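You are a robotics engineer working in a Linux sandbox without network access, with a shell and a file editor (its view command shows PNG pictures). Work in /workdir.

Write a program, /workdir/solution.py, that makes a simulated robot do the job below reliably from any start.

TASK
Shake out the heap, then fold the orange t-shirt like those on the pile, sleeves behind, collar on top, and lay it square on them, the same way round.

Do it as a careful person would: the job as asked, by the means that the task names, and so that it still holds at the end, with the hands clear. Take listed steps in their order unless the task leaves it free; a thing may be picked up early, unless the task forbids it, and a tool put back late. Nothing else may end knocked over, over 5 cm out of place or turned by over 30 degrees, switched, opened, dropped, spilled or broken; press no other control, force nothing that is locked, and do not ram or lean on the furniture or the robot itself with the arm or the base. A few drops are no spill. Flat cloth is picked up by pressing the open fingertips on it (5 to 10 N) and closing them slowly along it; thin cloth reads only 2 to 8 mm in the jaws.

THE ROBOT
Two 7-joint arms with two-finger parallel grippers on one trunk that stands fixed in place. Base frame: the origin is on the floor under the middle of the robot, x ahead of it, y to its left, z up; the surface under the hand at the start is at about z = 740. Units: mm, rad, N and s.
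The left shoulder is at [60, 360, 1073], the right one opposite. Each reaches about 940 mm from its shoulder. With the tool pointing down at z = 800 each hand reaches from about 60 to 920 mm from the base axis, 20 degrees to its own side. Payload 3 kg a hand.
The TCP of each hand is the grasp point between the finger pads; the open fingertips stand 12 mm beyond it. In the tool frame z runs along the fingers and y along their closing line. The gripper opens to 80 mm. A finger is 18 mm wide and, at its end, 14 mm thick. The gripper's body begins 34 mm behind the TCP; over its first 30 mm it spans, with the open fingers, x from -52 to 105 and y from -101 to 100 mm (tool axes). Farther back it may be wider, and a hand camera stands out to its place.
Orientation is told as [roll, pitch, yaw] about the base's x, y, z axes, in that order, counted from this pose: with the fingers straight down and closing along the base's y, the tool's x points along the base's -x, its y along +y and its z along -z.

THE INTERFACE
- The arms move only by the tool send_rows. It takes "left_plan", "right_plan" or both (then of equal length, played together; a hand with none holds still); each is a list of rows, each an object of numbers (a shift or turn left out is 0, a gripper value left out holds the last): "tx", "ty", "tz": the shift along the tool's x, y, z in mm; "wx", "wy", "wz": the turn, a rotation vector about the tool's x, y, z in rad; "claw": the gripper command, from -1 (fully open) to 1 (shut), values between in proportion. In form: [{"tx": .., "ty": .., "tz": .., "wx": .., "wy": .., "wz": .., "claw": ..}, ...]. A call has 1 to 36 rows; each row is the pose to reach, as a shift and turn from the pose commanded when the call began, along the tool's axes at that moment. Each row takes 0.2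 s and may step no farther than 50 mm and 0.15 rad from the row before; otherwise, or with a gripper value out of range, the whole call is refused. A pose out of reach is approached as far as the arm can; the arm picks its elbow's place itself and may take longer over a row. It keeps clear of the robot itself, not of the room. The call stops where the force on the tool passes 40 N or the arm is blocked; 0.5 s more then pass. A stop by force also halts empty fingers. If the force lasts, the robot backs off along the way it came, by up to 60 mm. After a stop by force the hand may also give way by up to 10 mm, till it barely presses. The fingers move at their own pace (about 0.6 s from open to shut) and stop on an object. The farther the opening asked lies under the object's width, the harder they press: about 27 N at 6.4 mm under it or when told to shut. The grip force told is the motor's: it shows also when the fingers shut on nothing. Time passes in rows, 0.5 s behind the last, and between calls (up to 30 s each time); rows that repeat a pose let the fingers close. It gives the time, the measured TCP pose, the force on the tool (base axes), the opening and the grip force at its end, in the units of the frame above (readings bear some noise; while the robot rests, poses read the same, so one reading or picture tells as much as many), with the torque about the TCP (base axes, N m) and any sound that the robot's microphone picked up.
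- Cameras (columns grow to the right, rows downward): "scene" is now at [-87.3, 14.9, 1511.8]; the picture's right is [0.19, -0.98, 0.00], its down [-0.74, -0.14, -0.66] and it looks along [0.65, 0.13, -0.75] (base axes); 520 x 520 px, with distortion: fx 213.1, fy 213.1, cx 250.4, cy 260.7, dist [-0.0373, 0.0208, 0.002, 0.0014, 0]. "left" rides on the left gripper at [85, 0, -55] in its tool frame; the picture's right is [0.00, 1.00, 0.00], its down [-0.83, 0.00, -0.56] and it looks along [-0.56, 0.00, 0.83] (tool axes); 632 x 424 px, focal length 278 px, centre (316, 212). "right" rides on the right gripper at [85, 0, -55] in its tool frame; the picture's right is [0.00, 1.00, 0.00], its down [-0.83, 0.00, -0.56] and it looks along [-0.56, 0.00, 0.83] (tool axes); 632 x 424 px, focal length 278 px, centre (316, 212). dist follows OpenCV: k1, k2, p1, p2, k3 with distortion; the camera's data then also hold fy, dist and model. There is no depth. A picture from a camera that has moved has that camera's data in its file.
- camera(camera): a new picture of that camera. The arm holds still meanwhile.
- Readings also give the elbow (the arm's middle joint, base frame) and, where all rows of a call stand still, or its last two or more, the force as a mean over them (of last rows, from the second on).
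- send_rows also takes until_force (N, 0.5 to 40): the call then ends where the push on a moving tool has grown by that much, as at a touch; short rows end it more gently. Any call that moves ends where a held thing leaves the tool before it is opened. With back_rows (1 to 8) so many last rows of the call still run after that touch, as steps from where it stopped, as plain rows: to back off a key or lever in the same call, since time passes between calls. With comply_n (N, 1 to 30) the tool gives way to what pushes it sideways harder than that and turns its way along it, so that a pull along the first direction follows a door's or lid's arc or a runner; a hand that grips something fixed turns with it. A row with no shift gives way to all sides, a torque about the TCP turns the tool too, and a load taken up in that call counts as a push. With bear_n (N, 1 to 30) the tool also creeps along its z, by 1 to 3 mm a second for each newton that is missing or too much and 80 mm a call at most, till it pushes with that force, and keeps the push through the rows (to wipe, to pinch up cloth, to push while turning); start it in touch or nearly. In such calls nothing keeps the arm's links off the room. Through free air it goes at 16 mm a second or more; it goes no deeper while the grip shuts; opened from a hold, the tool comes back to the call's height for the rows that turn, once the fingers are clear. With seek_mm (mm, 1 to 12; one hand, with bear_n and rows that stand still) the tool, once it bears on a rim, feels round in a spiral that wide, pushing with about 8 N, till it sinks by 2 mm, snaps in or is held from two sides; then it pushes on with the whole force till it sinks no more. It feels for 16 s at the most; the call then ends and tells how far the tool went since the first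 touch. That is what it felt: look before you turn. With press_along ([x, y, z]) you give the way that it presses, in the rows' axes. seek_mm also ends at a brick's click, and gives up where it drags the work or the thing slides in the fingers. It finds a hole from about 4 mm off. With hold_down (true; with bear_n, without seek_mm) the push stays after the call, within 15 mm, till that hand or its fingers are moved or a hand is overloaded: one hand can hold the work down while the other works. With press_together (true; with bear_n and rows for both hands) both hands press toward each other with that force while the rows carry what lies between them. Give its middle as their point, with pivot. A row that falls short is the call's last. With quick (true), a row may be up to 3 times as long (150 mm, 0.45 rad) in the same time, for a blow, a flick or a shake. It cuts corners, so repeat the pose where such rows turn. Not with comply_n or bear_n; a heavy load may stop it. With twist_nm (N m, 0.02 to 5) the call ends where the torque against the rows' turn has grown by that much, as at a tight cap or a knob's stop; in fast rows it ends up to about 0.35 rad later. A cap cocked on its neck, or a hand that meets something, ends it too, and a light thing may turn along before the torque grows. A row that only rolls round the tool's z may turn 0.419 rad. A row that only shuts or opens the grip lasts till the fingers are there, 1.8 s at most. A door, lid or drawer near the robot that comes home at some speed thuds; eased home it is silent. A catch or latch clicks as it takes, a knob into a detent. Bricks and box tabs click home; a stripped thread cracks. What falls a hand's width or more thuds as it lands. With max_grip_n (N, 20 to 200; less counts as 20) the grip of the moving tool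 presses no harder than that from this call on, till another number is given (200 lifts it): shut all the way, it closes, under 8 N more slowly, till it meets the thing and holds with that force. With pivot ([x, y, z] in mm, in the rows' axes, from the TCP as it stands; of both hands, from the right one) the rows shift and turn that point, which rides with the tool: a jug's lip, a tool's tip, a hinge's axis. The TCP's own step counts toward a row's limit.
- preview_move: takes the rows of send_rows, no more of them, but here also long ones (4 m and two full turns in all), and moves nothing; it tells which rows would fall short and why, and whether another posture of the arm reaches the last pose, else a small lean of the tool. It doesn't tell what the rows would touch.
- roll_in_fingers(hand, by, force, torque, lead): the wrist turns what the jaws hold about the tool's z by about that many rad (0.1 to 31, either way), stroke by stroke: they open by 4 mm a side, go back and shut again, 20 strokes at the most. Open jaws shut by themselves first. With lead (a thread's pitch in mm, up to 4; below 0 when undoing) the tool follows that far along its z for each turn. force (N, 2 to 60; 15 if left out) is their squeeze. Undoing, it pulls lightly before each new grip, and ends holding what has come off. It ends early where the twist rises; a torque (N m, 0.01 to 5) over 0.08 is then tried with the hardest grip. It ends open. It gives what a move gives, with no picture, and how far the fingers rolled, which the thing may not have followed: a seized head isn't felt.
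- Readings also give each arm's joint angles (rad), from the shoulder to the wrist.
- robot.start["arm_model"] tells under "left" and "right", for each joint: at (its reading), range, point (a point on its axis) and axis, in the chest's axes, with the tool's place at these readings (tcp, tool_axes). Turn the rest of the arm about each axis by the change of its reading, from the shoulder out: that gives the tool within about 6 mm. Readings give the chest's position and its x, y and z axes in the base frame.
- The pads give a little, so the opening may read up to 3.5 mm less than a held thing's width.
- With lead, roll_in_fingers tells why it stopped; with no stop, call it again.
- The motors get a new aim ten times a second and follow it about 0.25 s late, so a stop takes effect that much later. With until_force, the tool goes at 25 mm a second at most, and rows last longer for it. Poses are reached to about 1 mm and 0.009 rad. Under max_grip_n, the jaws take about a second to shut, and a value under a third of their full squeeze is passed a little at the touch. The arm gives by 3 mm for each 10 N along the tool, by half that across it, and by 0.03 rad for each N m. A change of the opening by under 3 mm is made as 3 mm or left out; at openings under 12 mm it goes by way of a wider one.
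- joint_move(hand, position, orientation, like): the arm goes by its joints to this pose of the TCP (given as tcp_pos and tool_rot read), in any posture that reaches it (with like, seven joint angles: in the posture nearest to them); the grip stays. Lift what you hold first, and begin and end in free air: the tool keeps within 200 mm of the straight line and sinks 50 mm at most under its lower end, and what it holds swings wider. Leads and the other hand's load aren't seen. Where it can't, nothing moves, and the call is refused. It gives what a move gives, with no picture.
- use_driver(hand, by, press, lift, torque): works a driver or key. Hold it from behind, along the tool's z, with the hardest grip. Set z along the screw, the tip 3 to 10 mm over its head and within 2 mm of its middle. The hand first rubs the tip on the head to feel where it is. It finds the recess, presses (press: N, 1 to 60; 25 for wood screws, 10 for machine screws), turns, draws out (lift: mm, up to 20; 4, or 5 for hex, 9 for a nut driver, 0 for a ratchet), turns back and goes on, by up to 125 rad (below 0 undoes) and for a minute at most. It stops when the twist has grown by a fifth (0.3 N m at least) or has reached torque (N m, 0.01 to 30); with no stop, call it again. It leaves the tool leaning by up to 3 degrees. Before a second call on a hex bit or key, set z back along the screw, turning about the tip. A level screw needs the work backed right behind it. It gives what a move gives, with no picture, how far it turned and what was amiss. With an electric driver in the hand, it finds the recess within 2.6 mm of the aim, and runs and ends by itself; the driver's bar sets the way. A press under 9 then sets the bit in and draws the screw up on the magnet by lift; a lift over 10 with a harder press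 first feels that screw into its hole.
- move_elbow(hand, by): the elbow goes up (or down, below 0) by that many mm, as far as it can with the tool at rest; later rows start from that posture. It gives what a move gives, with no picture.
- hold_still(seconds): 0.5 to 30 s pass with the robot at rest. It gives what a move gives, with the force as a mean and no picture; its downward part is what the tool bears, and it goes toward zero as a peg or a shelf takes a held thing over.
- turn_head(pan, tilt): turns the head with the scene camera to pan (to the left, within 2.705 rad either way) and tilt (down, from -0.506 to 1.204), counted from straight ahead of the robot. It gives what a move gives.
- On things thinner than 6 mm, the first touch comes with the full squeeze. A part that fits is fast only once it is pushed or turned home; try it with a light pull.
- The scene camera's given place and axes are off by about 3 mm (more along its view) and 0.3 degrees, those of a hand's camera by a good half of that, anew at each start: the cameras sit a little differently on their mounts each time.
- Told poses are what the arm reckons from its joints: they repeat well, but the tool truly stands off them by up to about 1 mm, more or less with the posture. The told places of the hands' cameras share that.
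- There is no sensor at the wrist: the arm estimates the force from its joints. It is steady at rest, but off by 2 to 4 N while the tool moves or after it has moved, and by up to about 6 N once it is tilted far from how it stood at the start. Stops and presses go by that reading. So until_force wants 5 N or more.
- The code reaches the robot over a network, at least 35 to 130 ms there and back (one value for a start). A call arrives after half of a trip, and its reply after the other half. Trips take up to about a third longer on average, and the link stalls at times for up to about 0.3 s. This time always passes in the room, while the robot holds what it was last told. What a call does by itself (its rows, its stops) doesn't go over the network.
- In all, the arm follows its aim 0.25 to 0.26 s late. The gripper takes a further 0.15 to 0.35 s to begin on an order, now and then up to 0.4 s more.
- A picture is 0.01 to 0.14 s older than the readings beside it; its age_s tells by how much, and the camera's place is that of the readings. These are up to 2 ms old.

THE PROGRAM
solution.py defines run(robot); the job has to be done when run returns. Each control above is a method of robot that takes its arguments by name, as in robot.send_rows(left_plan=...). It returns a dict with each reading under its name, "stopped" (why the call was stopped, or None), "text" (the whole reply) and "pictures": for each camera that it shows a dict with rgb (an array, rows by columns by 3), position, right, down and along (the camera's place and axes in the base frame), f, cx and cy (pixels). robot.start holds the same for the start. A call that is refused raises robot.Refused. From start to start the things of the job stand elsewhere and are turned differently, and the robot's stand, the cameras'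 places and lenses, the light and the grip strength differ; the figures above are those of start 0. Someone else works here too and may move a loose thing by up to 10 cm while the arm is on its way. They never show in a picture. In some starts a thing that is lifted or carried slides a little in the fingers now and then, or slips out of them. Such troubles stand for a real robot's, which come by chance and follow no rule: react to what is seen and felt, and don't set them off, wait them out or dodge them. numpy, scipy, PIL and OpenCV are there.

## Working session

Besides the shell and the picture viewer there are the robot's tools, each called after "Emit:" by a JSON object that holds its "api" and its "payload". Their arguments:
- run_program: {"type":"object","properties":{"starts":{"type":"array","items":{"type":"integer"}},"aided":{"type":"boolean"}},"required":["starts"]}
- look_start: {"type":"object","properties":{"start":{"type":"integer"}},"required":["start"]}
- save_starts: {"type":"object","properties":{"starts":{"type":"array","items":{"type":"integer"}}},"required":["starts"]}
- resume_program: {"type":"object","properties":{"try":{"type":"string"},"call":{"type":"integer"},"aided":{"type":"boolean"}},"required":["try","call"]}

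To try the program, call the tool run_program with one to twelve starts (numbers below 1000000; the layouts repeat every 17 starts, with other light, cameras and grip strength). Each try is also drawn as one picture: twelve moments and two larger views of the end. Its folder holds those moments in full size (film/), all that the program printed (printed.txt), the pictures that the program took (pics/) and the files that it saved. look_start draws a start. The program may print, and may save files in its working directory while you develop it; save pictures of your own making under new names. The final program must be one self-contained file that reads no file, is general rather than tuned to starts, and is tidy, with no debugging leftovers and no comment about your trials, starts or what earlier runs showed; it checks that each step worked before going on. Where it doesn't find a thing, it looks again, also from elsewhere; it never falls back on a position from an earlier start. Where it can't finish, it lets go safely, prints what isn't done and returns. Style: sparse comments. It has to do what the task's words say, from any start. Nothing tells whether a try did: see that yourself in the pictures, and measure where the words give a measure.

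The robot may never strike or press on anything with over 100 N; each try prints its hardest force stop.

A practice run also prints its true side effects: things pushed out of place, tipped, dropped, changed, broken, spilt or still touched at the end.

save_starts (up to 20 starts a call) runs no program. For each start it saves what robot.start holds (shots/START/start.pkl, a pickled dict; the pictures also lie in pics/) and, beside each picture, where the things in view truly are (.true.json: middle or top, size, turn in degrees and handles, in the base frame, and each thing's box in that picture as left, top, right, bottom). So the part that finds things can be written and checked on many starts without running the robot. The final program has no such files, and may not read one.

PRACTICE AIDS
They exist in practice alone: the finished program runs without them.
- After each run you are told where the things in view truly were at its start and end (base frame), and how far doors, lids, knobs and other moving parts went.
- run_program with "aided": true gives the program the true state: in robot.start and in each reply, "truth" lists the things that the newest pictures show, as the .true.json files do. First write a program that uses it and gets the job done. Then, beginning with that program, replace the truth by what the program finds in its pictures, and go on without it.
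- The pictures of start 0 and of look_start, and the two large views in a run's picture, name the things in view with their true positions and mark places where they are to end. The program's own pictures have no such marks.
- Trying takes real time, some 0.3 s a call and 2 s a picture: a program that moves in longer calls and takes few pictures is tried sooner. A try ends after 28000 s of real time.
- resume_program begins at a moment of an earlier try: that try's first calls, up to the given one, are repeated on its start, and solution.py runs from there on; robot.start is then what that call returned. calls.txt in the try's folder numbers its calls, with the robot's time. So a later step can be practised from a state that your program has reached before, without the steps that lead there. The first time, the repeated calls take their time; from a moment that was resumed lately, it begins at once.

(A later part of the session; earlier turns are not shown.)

Emit:
{"api": "run_program", "payload": {"starts": [289,291,293,310,295,297,298,300,303,304,308,312], "aided": true}}

```text
start 289: the program ran to its end; ended at 292 s after 166 calls; force stops 0; side effects: none; picture: runs/052_start289/film.png
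truly, at the start (base frame, mm): orange t-shirt middle [534.0, 140.0, 772.0], its own corners (two of the hem, then the upper outer ends) [[456.0, 155.0, 741.0], [529.0, 145.0, 741.0], [558.0, 33.0, 741.0], [499.0, 228.0, 741.0]], the middle of its top edge [610.0, 98.0, 745.0], 21% lying open; folded orange t-shirt middle [547.0, 414.0, 771.0], turned -113.0 degrees; folded orange t-shirt middle [541.0, 411.0, 750.0], turned -116.0 degrees; honey jar middle [411.0, -295.0, 777.0], turned 0.0 degrees; jam jar middle [411.0, -371.0, 777.0], turned 0.0 degrees; gift crate middle [610.0, -485.0, 763.0], turned -90.0 degrees
truly, at the end (base frame, mm): orange t-shirt middle [547.0, 430.0, 794.0], its own corners (two of the hem, then the upper outer ends) [[653.0, 424.0, 787.0], [605.0, 326.0, 786.0], [547.0, 399.0, 797.0], [561.0, 470.0, 795.0]], the middle of its top edge [640.0, 382.0, 783.0], 25% lying open; jam jar middle [411.0, -371.0, 777.0], turned 0.0 degrees; honey jar middle [411.0, -295.0, 777.0], turned 0.0 degrees; folded orange t-shirt middle [547.0, 414.0, 771.0], turned -113.0 degrees; pillar candle middle [411.0, -447.0, 781.0], turned 0.0 degrees; folded orange t-shirt middle [541.0, 411.0, 750.0], turned -116.0 degrees; tea tin middle [411.0, -523.0, 780.0], turned 0.0 degrees; gift crate middle [610.0, -485.0, 763.0], turned -90.0 degrees; cinnamon tin middle [411.0, -599.0, 782.0], turned 0.0 degrees
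done

start 291: the program ran to its end; ended at 305 s after 174 calls; force stops 0; side effects: none; picture: runs/052_start291/film.png
truly, at the start (base frame, mm): orange t-shirt middle [673.0, 88.0, 772.0], its own corners (two of the hem, then the upper outer ends) [[595.0, 75.0, 741.0], [666.0, 91.0, 741.0], [733.0, -4.0, 741.0], [610.0, 159.0, 741.0]], the middle of its top edge [759.0, 75.0, 745.0], 20% lying open; honey jar middle [511.0, -345.0, 777.0], turned 0.0 degrees; jam jar middle [511.0, -421.0, 777.0], turned 0.0 degrees; folded orange t-shirt middle [716.0, 283.0, 771.0], turned -90.0 degrees; pillar candle middle [511.0, -497.0, 781.0], turned 0.0 degrees; folded orange t-shirt middle [715.0, 273.0, 750.0], turned -93.0 degrees
truly, at the end (base frame, mm): orange t-shirt middle [713.0, 281.0, 794.0], its own corners (two of the hem, then the upper outer ends) [[783.0, 327.0, 788.0], [752.0, 209.0, 790.0], [776.0, 222.0, 794.0], [773.0, 310.0, 785.0]], the middle of its top edge [830.0, 282.0, 783.0], 29% lying open; honey jar middle [511.0, -345.0, 777.0], turned 0.0 degrees; jam jar middle [511.0, -421.0, 777.0], turned 0.0 degrees; pillar candle middle [511.0, -497.0, 781.0], turned 0.0 degrees; folded orange t-shirt middle [716.0, 283.0, 771.0], turned -90.0 degrees; tea tin middle [511.0, -573.0, 780.0], turned 0.0 degrees; folded orange t-shirt middle [715.0, 273.0, 750.0], turned -93.0 degrees; cinnamon tin middle [511.0, -649.0, 782.0], turned 0.0 degrees
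done

start 293: the program ran to its end; ended at 312 s after 169 calls; force stops 0; side effects: none; picture: runs/052_start293/film.png
truly, at the start (base frame, mm): orange t-shirt middle [702.0, 152.0, 772.0], its own corners (two of the hem, then the upper outer ends) [[624.0, 138.0, 741.0], [695.0, 155.0, 741.0], [764.0, 61.0, 741.0], [637.0, 222.0, 741.0]], the middle of its top edge [788.0, 141.0, 745.0], 21% lying open; honey jar middle [561.0, -295.0, 777.0], turned 0.0 degrees; jam jar middle [561.0, -371.0, 777.0], turned 0.0 degrees; folded orange t-shirt middle [784.0, 360.0, 771.0], turned -77.0 degrees
truly, at the end (base frame, mm): orange t-shirt middle [778.0, 360.0, 794.0], its own corners (two of the hem, then the upper outer ends) [[864.0, 419.0, 786.0], [883.0, 329.0, 788.0], [824.0, 369.0, 797.0], [807.0, 350.0, 794.0]], the middle of its top edge [882.0, 376.0, 783.0], 26% lying open; jam jar middle [561.0, -371.0, 777.0], turned 0.0 degrees; honey jar middle [561.0, -295.0, 777.0], turned 0.0 degrees; pillar candle middle [561.0, -447.0, 781.0], turned 0.0 degrees; tea tin middle [561.0, -523.0, 780.0], turned 0.0 degrees; cinnamon tin middle [561.0, -599.0, 782.0], turned 0.0 degrees; folded orange t-shirt middle [784.0, 360.0, 771.0], turned -77.0 degrees; folded orange t-shirt middle [786.0, 358.0, 750.0], turned -80.0 degrees
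done

start 310: the program ran to its end; ended at 344 s after 189 calls; force stops 0; side effects: none; picture: runs/052_start310/film.png
truly, at the start (base frame, mm): orange t-shirt middle [702.0, 152.0, 772.0], its own corners (two of the hem, then the upper outer ends) [[624.0, 138.0, 741.0], [695.0, 155.0, 741.0], [764.0, 61.0, 741.0], [637.0, 222.0, 741.0]], the middle of its top edge [788.0, 141.0, 745.0], 21% lying open; honey jar middle [561.0, -295.0, 777.0], turned 0.0 degrees; jam jar middle [561.0, -371.0, 777.0], turned 0.0 degrees; folded orange t-shirt middle [784.0, 360.0, 771.0], turned -77.0 degrees; folded orange t-shirt middle [786.0, 358.0, 750.0], turned -80.0 degrees; pillar candle middle [561.0, -447.0, 781.0], turned 0.0 degrees
truly, at the end (base frame, mm): orange t-shirt middle [776.0, 367.0, 794.0], its own corners (two of the hem, then the upper outer ends) [[831.0, 433.0, 786.0], [855.0, 330.0, 786.0], [840.0, 367.0, 783.0], [789.0, 397.0, 792.0]], the middle of its top edge [888.0, 405.0, 783.0], 29% lying open; jam jar middle [561.0, -371.0, 777.0], turned 0.0 degrees; honey jar middle [561.0, -295.0, 777.0], turned 0.0 degrees; pillar candle middle [561.0, -447.0, 781.0], turned 0.0 degrees; tea tin middle [561.0, -523.0, 780.0], turned 0.0 degrees; cinnamon tin middle [561.0, -599.0, 782.0], turned 0.0 degrees; folded orange t-shirt middle [784.0, 360.0, 771.0], turned -77.0 degrees; folded orange t-shirt middle [786.0, 358.0, 750.0], turned -80.0 degrees
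done

start 295: the program ran to its end; ended at 253 s after 146 calls; force stops 0; side effects: none; picture: runs/052_start295/film.png
truly, at the start (base frame, mm): orange t-shirt middle [690.0, 148.0, 772.0], its own corners (two of the hem, then the upper outer ends) [[611.0, 147.0, 741.0], [684.0, 152.0, 741.0], [735.0, 47.0, 741.0], [639.0, 227.0, 741.0]], the middle of its top edge [773.0, 122.0, 745.0], 20% lying open; folded orange t-shirt middle [665.0, 428.0, 771.0], turned -91.0 degrees; folded orange t-shirt middle [664.0, 418.0, 750.0], turned -94.0 degrees; honey jar middle [561.0, -295.0, 777.0], turned 0.0 degrees; jam jar middle [561.0, -371.0, 777.0], turned 0.0 degrees
truly, at the end (base frame, mm): orange t-shirt middle [628.0, 111.0, 756.0], its own corners (two of the hem, then the upper outer ends) [[715.0, 149.0, 756.0], [724.0, 61.0, 745.0], [668.0, 97.0, 761.0], [672.0, 106.0, 747.0]], the middle of its top edge [728.0, 96.0, 750.0], 23% lying open; jam jar middle [561.0, -371.0, 777.0], turned 0.0 degrees; honey jar middle [561.0, -295.0, 777.0], turned 0.0 degrees; pillar candle middle [561.0, -447.0, 781.0], turned 0.0 degrees; folded orange t-shirt middle [665.0, 428.0, 771.0], turned -91.0 degrees; tea tin middle [561.0, -523.0, 780.0], turned 0.0 degrees; folded orange t-shirt middle [664.0, 418.0, 750.0], turned -94.0 degrees; cinnamon tin middle [561.0, -599.0, 782.0], turned 0.0 degrees
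setback: the folded shirt is not of the pile's size
not done: laying the shirt square on the pile

start 297: the program ran to its end; ended at 297 s after 171 calls; force stops 0; side effects: none; picture: runs/052_start297/film.png
truly, at the start (base frame, mm): orange t-shirt middle [618.0, 128.0, 772.0], its own corners (two of the hem, then the upper outer ends) [[547.0, 92.0, 741.0], [610.0, 128.0, 741.0], [703.0, 57.0, 741.0], [537.0, 176.0, 741.0]], the middle of its top edge [704.0, 141.0, 745.0], 20% lying open; honey jar middle [511.0, -295.0, 777.0], turned 0.0 degrees; folded orange t-shirt middle [733.0, 329.0, 771.0], turned -76.0 degrees; jam jar middle [511.0, -371.0, 777.0], turned 0.0 degrees; folded orange t-shirt middle [735.0, 327.0, 750.0], turned -78.0 degrees
truly, at the end (base frame, mm): orange t-shirt middle [727.0, 327.0, 795.0], its own corners (two of the hem, then the upper outer ends) [[765.0, 397.0, 783.0], [787.0, 269.0, 787.0], [788.0, 247.0, 771.0], [766.0, 394.0, 796.0]], the middle of its top edge [838.0, 362.0, 784.0], 29% lying open; jam jar middle [511.0, -371.0, 777.0], turned 0.0 degrees; honey jar middle [511.0, -295.0, 777.0], turned 0.0 degrees; pillar candle middle [511.0, -447.0, 781.0], turned 0.0 degrees; tea tin middle [511.0, -523.0, 780.0], turned 0.0 degrees; folded orange t-shirt middle [730.0, 336.0, 771.0], turned -73.0 degrees; folded orange t-shirt middle [735.0, 328.0, 750.0], turned -78.0 degrees; cinnamon tin middle [511.0, -599.0, 782.0], turned 0.0 degrees; gift crate middle [710.0, -485.0, 763.0], turned -90.0 degrees
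done

start 298: the program ran to its end; ended at 311 s after 173 calls; force stops 0; side effects: none; picture: runs/052_start298/film.png
truly, at the start (base frame, mm): orange t-shirt middle [750.0, 128.0, 772.0], its own corners (two of the hem, then the upper outer ends) [[676.0, 157.0, 741.0], [745.0, 134.0, 741.0], [753.0, 18.0, 741.0], [732.0, 221.0, 741.0]], the middle of its top edge [816.0, 72.0, 745.0], 20% lying open; honey jar middle [561.0, -295.0, 777.0], turned 0.0 degrees; jam jar middle [561.0, -371.0, 777.0], turned 0.0 degrees; pillar candle middle [561.0, -447.0, 781.0], turned 0.0 degrees
truly, at the end (base frame, mm): orange t-shirt middle [802.0, 466.0, 794.0], its own corners (two of the hem, then the upper outer ends) [[872.0, 525.0, 786.0], [898.0, 409.0, 784.0], [863.0, 461.0, 785.0], [836.0, 501.0, 800.0]], the middle of its top edge [911.0, 476.0, 783.0], 28% lying open; jam jar middle [561.0, -371.0, 777.0], turned 0.0 degrees; honey jar middle [561.0, -295.0, 777.0], turned 0.0 degrees; pillar candle middle [561.0, -447.0, 781.0], turned 0.0 degrees; tea tin middle [561.0, -523.0, 780.0], turned 0.0 degrees; cinnamon tin middle [561.0, -599.0, 782.0], turned 0.0 degrees
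done

start 300: the program ran to its end; ended at 283 s after 163 calls; force stops 0; side effects: none; picture: runs/052_start300/film.png
truly, at the start (base frame, mm): orange t-shirt middle [564.0, 153.0, 772.0], its own corners (two of the hem, then the upper outer ends) [[485.0, 159.0, 741.0], [558.0, 157.0, 741.0], [600.0, 48.0, 741.0], [521.0, 237.0, 741.0]], the middle of its top edge [644.0, 119.0, 745.0], 21% lying open; honey jar middle [411.0, -295.0, 777.0], turned 0.0 degrees; folded orange t-shirt middle [614.0, 395.0, 771.0], turned -79.0 degrees; folded orange t-shirt middle [616.0, 393.0, 750.0], turned -82.0 degrees; jam jar middle [411.0, -371.0, 777.0], turned 0.0 degrees; pillar candle middle [411.0, -447.0, 781.0], turned 0.0 degrees
truly, at the end (base frame, mm): orange t-shirt middle [610.0, 400.0, 794.0], its own corners (two of the hem, then the upper outer ends) [[679.0, 466.0, 791.0], [694.0, 383.0, 791.0], [643.0, 367.0, 794.0], [613.0, 453.0, 797.0]], the middle of its top edge [719.0, 433.0, 783.0], 27% lying open; jam jar middle [411.0, -371.0, 777.0], turned 0.0 degrees; honey jar middle [411.0, -295.0, 777.0], turned 0.0 degrees; pillar candle middle [411.0, -447.0, 781.0], turned 0.0 degrees; folded orange t-shirt middle [614.0, 395.0, 771.0], turned -79.0 degrees; folded orange t-shirt middle [616.0, 393.0, 750.0], turned -82.0 degrees; tea tin middle [411.0, -523.0, 780.0], turned 0.0 degrees; gift crate middle [610.0, -485.0, 763.0], turned -90.0 degrees; cinnamon tin middle [411.0, -599.0, 782.0], turned 0.0 degrees
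done

start 303: the program ran to its end; ended at 285 s after 164 calls; force stops 0; side effects: none; picture: runs/052_start303/film.png
truly, at the start (base frame, mm): orange t-shirt middle [635.0, 208.0, 772.0], its own corners (two of the hem, then the upper outer ends) [[558.0, 226.0, 741.0], [630.0, 214.0, 741.0], [656.0, 100.0, 741.0], [604.0, 297.0, 741.0]], the middle of its top edge [710.0, 163.0, 745.0], 21% lying open; honey jar middle [461.0, -245.0, 777.0], turned 0.0 degrees; jam jar middle [461.0, -321.0, 777.0], turned 0.0 degrees; pillar candle middle [461.0, -397.0, 781.0], turned 0.0 degrees; folded orange t-shirt middle [669.0, 507.0, 771.0], turned -90.0 degrees; folded orange t-shirt middle [668.0, 498.0, 750.0], turned -92.0 degrees
truly, at the end (base frame, mm): orange t-shirt middle [663.0, 511.0, 793.0], its own corners (two of the hem, then the upper outer ends) [[736.0, 557.0, 786.0], [740.0, 452.0, 786.0], [706.0, 415.0, 789.0], [720.0, 547.0, 795.0]], the middle of its top edge [779.0, 506.0, 784.0], 29% lying open; jam jar middle [461.0, -321.0, 777.0], turned 0.0 degrees; pillar candle middle [461.0, -397.0, 781.0], turned 0.0 degrees; honey jar middle [461.0, -245.0, 777.0], turned 0.0 degrees; tea tin middle [461.0, -473.0, 780.0], turned 0.0 degrees; cinnamon tin middle [461.0, -549.0, 782.0], turned 0.0 degrees; gift crate middle [660.0, -435.0, 763.0], turned -90.0 degrees; folded orange t-shirt middle [669.0, 507.0, 771.0], turned -90.0 degrees; folded orange t-shirt middle [668.0, 498.0, 750.0], turned -92.0 degrees
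done

start 304: the program ran to its end; ended at 300 s after 167 calls; force stops 0; side effects: none; picture: runs/052_start304/film.png
truly, at the start (base frame, mm): orange t-shirt middle [709.0, 128.0, 772.0], its own corners (two of the hem, then the upper outer ends) [[632.0, 108.0, 741.0], [702.0, 130.0, 741.0], [776.0, 40.0, 741.0], [641.0, 193.0, 741.0]], the middle of its top edge [796.0, 121.0, 745.0], 20% lying open; honey jar middle [561.0, -295.0, 777.0], turned 0.0 degrees; jam jar middle [561.0, -371.0, 777.0], turned 0.0 degrees; folded orange t-shirt middle [804.0, 327.0, 771.0], turned -107.0 degrees; folded orange t-shirt middle [799.0, 320.0, 750.0], turned -109.0 degrees; pillar candle middle [561.0, -447.0, 781.0], turned 0.0 degrees
truly, at the end (base frame, mm): orange t-shirt middle [797.0, 338.0, 794.0], its own corners (two of the hem, then the upper outer ends) [[875.0, 366.0, 786.0], [849.0, 284.0, 789.0], [815.0, 280.0, 800.0], [849.0, 357.0, 792.0]], the middle of its top edge [905.0, 289.0, 783.0], 28% lying open; jam jar middle [561.0, -371.0, 777.0], turned 0.0 degrees; honey jar middle [561.0, -295.0, 777.0], turned 0.0 degrees; pillar candle middle [561.0, -447.0, 781.0], turned 0.0 degrees; tea tin middle [561.0, -523.0, 780.0], turned 0.0 degrees; cinnamon tin middle [561.0, -599.0, 782.0], turned 0.0 degrees; folded orange t-shirt middle [804.0, 327.0, 771.0], turned -107.0 degrees; folded orange t-shirt middle [799.0, 320.0, 750.0], turned -109.0 degrees
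done

start 308: the program ran to its end; ended at 312 s after 179 calls; force stops 0; side effects: none; picture: runs/052_start308/film.png
truly, at the start (base frame, mm): orange t-shirt middle [673.0, 88.0, 772.0], its own corners (two of the hem, then the upper outer ends) [[595.0, 75.0, 741.0], [666.0, 91.0, 741.0], [733.0, -4.0, 741.0], [610.0, 159.0, 741.0]], the middle of its top edge [759.0, 75.0, 745.0], 20% lying open; honey jar middle [511.0, -345.0, 777.0], turned 0.0 degrees; folded orange t-shirt middle [716.0, 283.0, 771.0], turned -90.0 degrees; jam jar middle [511.0, -421.0, 777.0], turned 0.0 degrees; folded orange t-shirt middle [715.0, 273.0, 750.0], turned -93.0 degrees; pillar candle middle [511.0, -497.0, 781.0], turned 0.0 degrees; tea tin middle [511.0, -573.0, 780.0], turned 0.0 degrees
truly, at the end (base frame, mm): orange t-shirt middle [713.0, 280.0, 795.0], its own corners (two of the hem, then the upper outer ends) [[758.0, 312.0, 790.0], [757.0, 236.0, 787.0], [777.0, 214.0, 795.0], [779.0, 326.0, 787.0]], the middle of its top edge [829.0, 277.0, 783.0], 28% lying open; honey jar middle [511.0, -345.0, 777.0], turned 0.0 degrees; jam jar middle [511.0, -421.0, 777.0], turned 0.0 degrees; pillar candle middle [511.0, -497.0, 781.0], turned 0.0 degrees; folded orange t-shirt middle [716.0, 286.0, 771.0], turned -88.0 degrees; tea tin middle [511.0, -573.0, 780.0], turned 0.0 degrees; folded orange t-shirt middle [715.0, 275.0, 750.0], turned -92.0 degrees; cinnamon tin middle [511.0, -649.0, 782.0], turned 0.0 degrees
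done

start 312: the program ran to its end; ended at 295 s after 173 calls; force stops 1, the hardest at 40 N; side effects: none; picture: runs/052_start312/film.png
truly, at the start (base frame, mm): orange t-shirt middle [690.0, 148.0, 772.0], its own corners (two of the hem, then the upper outer ends) [[611.0, 147.0, 741.0], [684.0, 152.0, 741.0], [735.0, 47.0, 741.0], [639.0, 227.0, 741.0]], the middle of its top edge [773.0, 122.0, 745.0], 20% lying open; folded orange t-shirt middle [665.0, 428.0, 771.0], turned -91.0 degrees; folded orange t-shirt middle [664.0, 418.0, 750.0], turned -94.0 degrees; honey jar middle [561.0, -295.0, 777.0], turned 0.0 degrees; jam jar middle [561.0, -371.0, 777.0], turned 0.0 degrees; pillar candle middle [561.0, -447.0, 781.0], turned 0.0 degrees
truly, at the end (base frame, mm): orange t-shirt middle [662.0, 431.0, 794.0], its own corners (two of the hem, then the upper outer ends) [[726.0, 486.0, 786.0], [718.0, 379.0, 788.0], [722.0, 380.0, 793.0], [708.0, 448.0, 789.0]], the middle of its top edge [758.0, 418.0, 783.0], 29% lying open; jam jar middle [561.0, -371.0, 777.0], turned 0.0 degrees; honey jar middle [561.0, -295.0, 777.0], turned 0.0 degrees; pillar candle middle [561.0, -447.0, 781.0], turned 0.0 degrees; folded orange t-shirt middle [664.0, 432.0, 771.0], turned -89.0 degrees; tea tin middle [561.0, -523.0, 780.0], turned 0.0 degrees; folded orange t-shirt middle [664.0, 420.0, 750.0], turned -93.0 degrees; cinnamon tin middle [561.0, -599.0, 782.0], turned 0.0 degrees
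done
```

```bash
cd /workdir; for r in runs/052_*; do echo $r; grep "on_pile\|== tuck.*True" $r/log.txt | sed "s/'pile'.*'true'//" | cut -c1-220; done; a=""; for r in runs/052_*; do n=$(grep -c on_pile $r/log.txt); [ $n -gt 0 ] && a="$a $r:$(seq -s, -$n -1)"; done; python3 dev/fin.py v/out.png 6 $a; python3 dev/tv.py v/a.png 5 0.8 400,900,-220,280 $(ls runs/052_start295/pics/*left.png | tail -7 | grep -v xx); grep "aligned\|folded" runs/052_start295/log.txt | tail -6 | sed 's/, 0//g' | cut -c1-300
```

```text
runs/052_start289
== on_pile ('offset', 12, 'LRFB', [7, -4, -2, -5], , [[[98, 54, 787], [92, -55, 786], [10, -11, 797], [-5, 60, 795], [102, 10, 783], [-2, 18, 794], 816.0]])
runs/052_start291
== on_pile ('offset', 1, 'LRFB', [-2, 17, 6, -1], , [[[69, 41, 788], [35, -77, 790], [59, -66, 793], [59, 24, 785], [115, -4, 783], [-2, -4, 794], 816.0]])
== tuck (-1, True)
== on_pile ('offset', 3, 'LRFB', [0, 9, 6, -2], , [[[69, 43, 788], [37, -74, 790], [61, -62, 794], [59, 26, 785], [115, -2, 783], [-2, -2, 794], 818.0]])
runs/052_start293
== on_pile ('offset', 4, 'LRFB', [0, 6, -6, -1], , [[[95, 38, 786], [92, -54, 788], [44, -1, 797], [23, -15, 794], [102, -8, 783], [-3, 2, 794], 814.0]])
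runs/052_start295
runs/052_start297
== on_pile ('offset', 4, 'LRFB', [-3, 31, 1, 4], , [[[53, 43, 783], [33, -91, 786], [21, -104, 774], [53, 39, 796], [110, -14, 783], [-5, -12, 794], 821.0]])
== tuck (-1, True)
== on_pile ('offset', 10, 'LRFB', [10, 6, 3, 6], , [[[49, 55, 783], [37, -74, 787], [33, -96, 771], [50, 52, 796], [111, 2, 784], [-6, -3, 795], 826.0]])
runs/052_start298
== on_pile ('offset', 2, 'LRFB', [10, 13, 0, -1], , [[[75, 52, 786], [87, -66, 785], [58, -10, 785], [36, 32, 800], [107, -1, 783], [-2, 2, 794], 817.0]])
== tuck (-1, True)
== on_pile ('offset', 2, 'LRFB', [13, 4, 1, -1], , [[[72, 56, 786], [88, -62, 784], [57, -7, 785], [34, 35, 800], [107, 3, 783], [-3, 3, 794], 817.0]])
runs/052_start300
== on_pile ('offset', 7, 'LRFB', [10, -2, 9, -4], , [[[80, 54, 791], [77, -31, 791], [24, -36, 794], [13, 55, 797], [112, 13, 783], [-1, 3, 794], 815.0]])
runs/052_start303
== on_pile ('offset', 4, 'LRFB', [9, 10, 4, 0], , [[[68, 49, 786], [70, -56, 786], [36, -93, 789], [52, 39, 795], [110, -3, 784], [-6, 4, 793], 815.0]])
runs/052_start304
== on_pile ('offset', 5, 'LRFB', [10, 2, -6, 1], , [[[59, 55, 786], [57, -31, 789], [26, -44, 800], [37, 39, 792], [110, -10, 783], [-8, 6, 794], 815.0]])
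runs/052_start308
== on_pile ('offset', 7, 'LRFB', [-9, 22, 8, -1], , [[[43, 24, 790], [36, -53, 787], [50, -82, 792], [65, 36, 787], [111, -16, 784], [-5, -7, 794], 815.0]])
== tuck (-1, True)
== on_pile ('offset', 3, 'LRFB', [-3, 12, 7, -1], , [[[41, 30, 790], [39, -46, 787], [58, -69, 795], [62, 43, 787], [111, -6, 783], [-5, -2, 795], 819.0]])
== tuck (-1, True)
== on_pile ('offset', 2, 'LRFB', [-3, 10, 7, -1], , [[[41, 30, 790], [39, -46, 787], [59, -68, 795], [62, 43, 787], [111, -6, 783], [-5, -2, 795], 817.0]])
runs/052_start310
== on_pile ('offset', 8, 'LRFB', [16, 0, 5, -2], , [[[64, 58, 786], [64, -47, 786], [58, -7, 783], [15, 34, 792], [112, 19, 783], [-5, 8, 794], 818.0]])
== tuck (1, True)
== on_pile ('offset', 7, 'LRFB', [15, 0, 5, -2], , [[[64, 58, 786], [64, -47, 786], [58, -7, 783], [15, 34, 792], [112, 18, 783], [-4, 8, 794], 819.0]])
== tuck (1, True)
== on_pile ('offset', 7, 'LRFB', [14, 0, 5, -2], , [[[64, 58, 786], [64, -47, 786], [58, -7, 783], [15, 34, 792], [113, 18, 783], [-4, 8, 794], 819.0]])
== tuck (1, True)
== on_pile ('offset', 7, 'LRFB', [14, 0, 5, -2], , [[[65, 59, 786], [64, -47, 786], [58, -7, 783], [15, 34, 792], [113, 18, 783], [-4, 8, 794], 820.0]])
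runs/052_start312
== on_pile ('offset', 4, 'LRFB', [3, 17, 9, 1], , [[[63, 49, 786], [51, -58, 788], [55, -56, 793], [44, 12, 789], [93, -19, 783], [-3, -3, 793], 813.0]])
== tuck (-1, True)
== on_pile ('offset', 5, 'LRFB', [9, 7, 10, 2], , [[[60, 56, 786], [53, -51, 788], [57, -50, 793], [42, 18, 789], [92, -11, 783], [-4, 1, 794], 816.0]])
== aligned (([833, 44], np.float64(-0.002)), 'ends', [-370], {1: [75, 77, 79, 81, 81, 81, 83, 83, 81, 81, 81, 81, 81, 81, 79, 77, 83, 83], -1: [87, 83, 83, 83, 83, 83, 83, 83, 83, 83, 83, 83, 81, 81, 81, 77, 83, 75]})
== aligned (([825, 43], np.float64(-0.011)), 'ends', [-359], {1: [76, 78, 80, 79, 81, 81, 81, 81, 80, 80, 80, 80, 80, 77, 75, 73, 79], -1: [82, 76, 78, 79, 79, 79, 79, 80, 80, 80, 80, 80, 79, 79, 77, 79, 79]})
== aligned (([673, 45], np.float64(-0.021)), 'ends', [-203], {1: [86, 84, 83, 85, 84, 84, 85, 87, 63, -32], -1: [86, 85, 85, 83, 82, 82, 87, 89, 75, 58]})
== folded (([560, 47], np.float64(3.121)), [169, 226])
== aligned (([530, 111], np.float64(3.1)), 'ends', [-200], {1: [85, 80, 81, 84, 87, 89, 90, 91, 90, 41], -1: [84, 81, 83, 84, 87, 90, 90, 89, 86, -29]})
PRINT setback: the folded shirt is not of the pile's size
```

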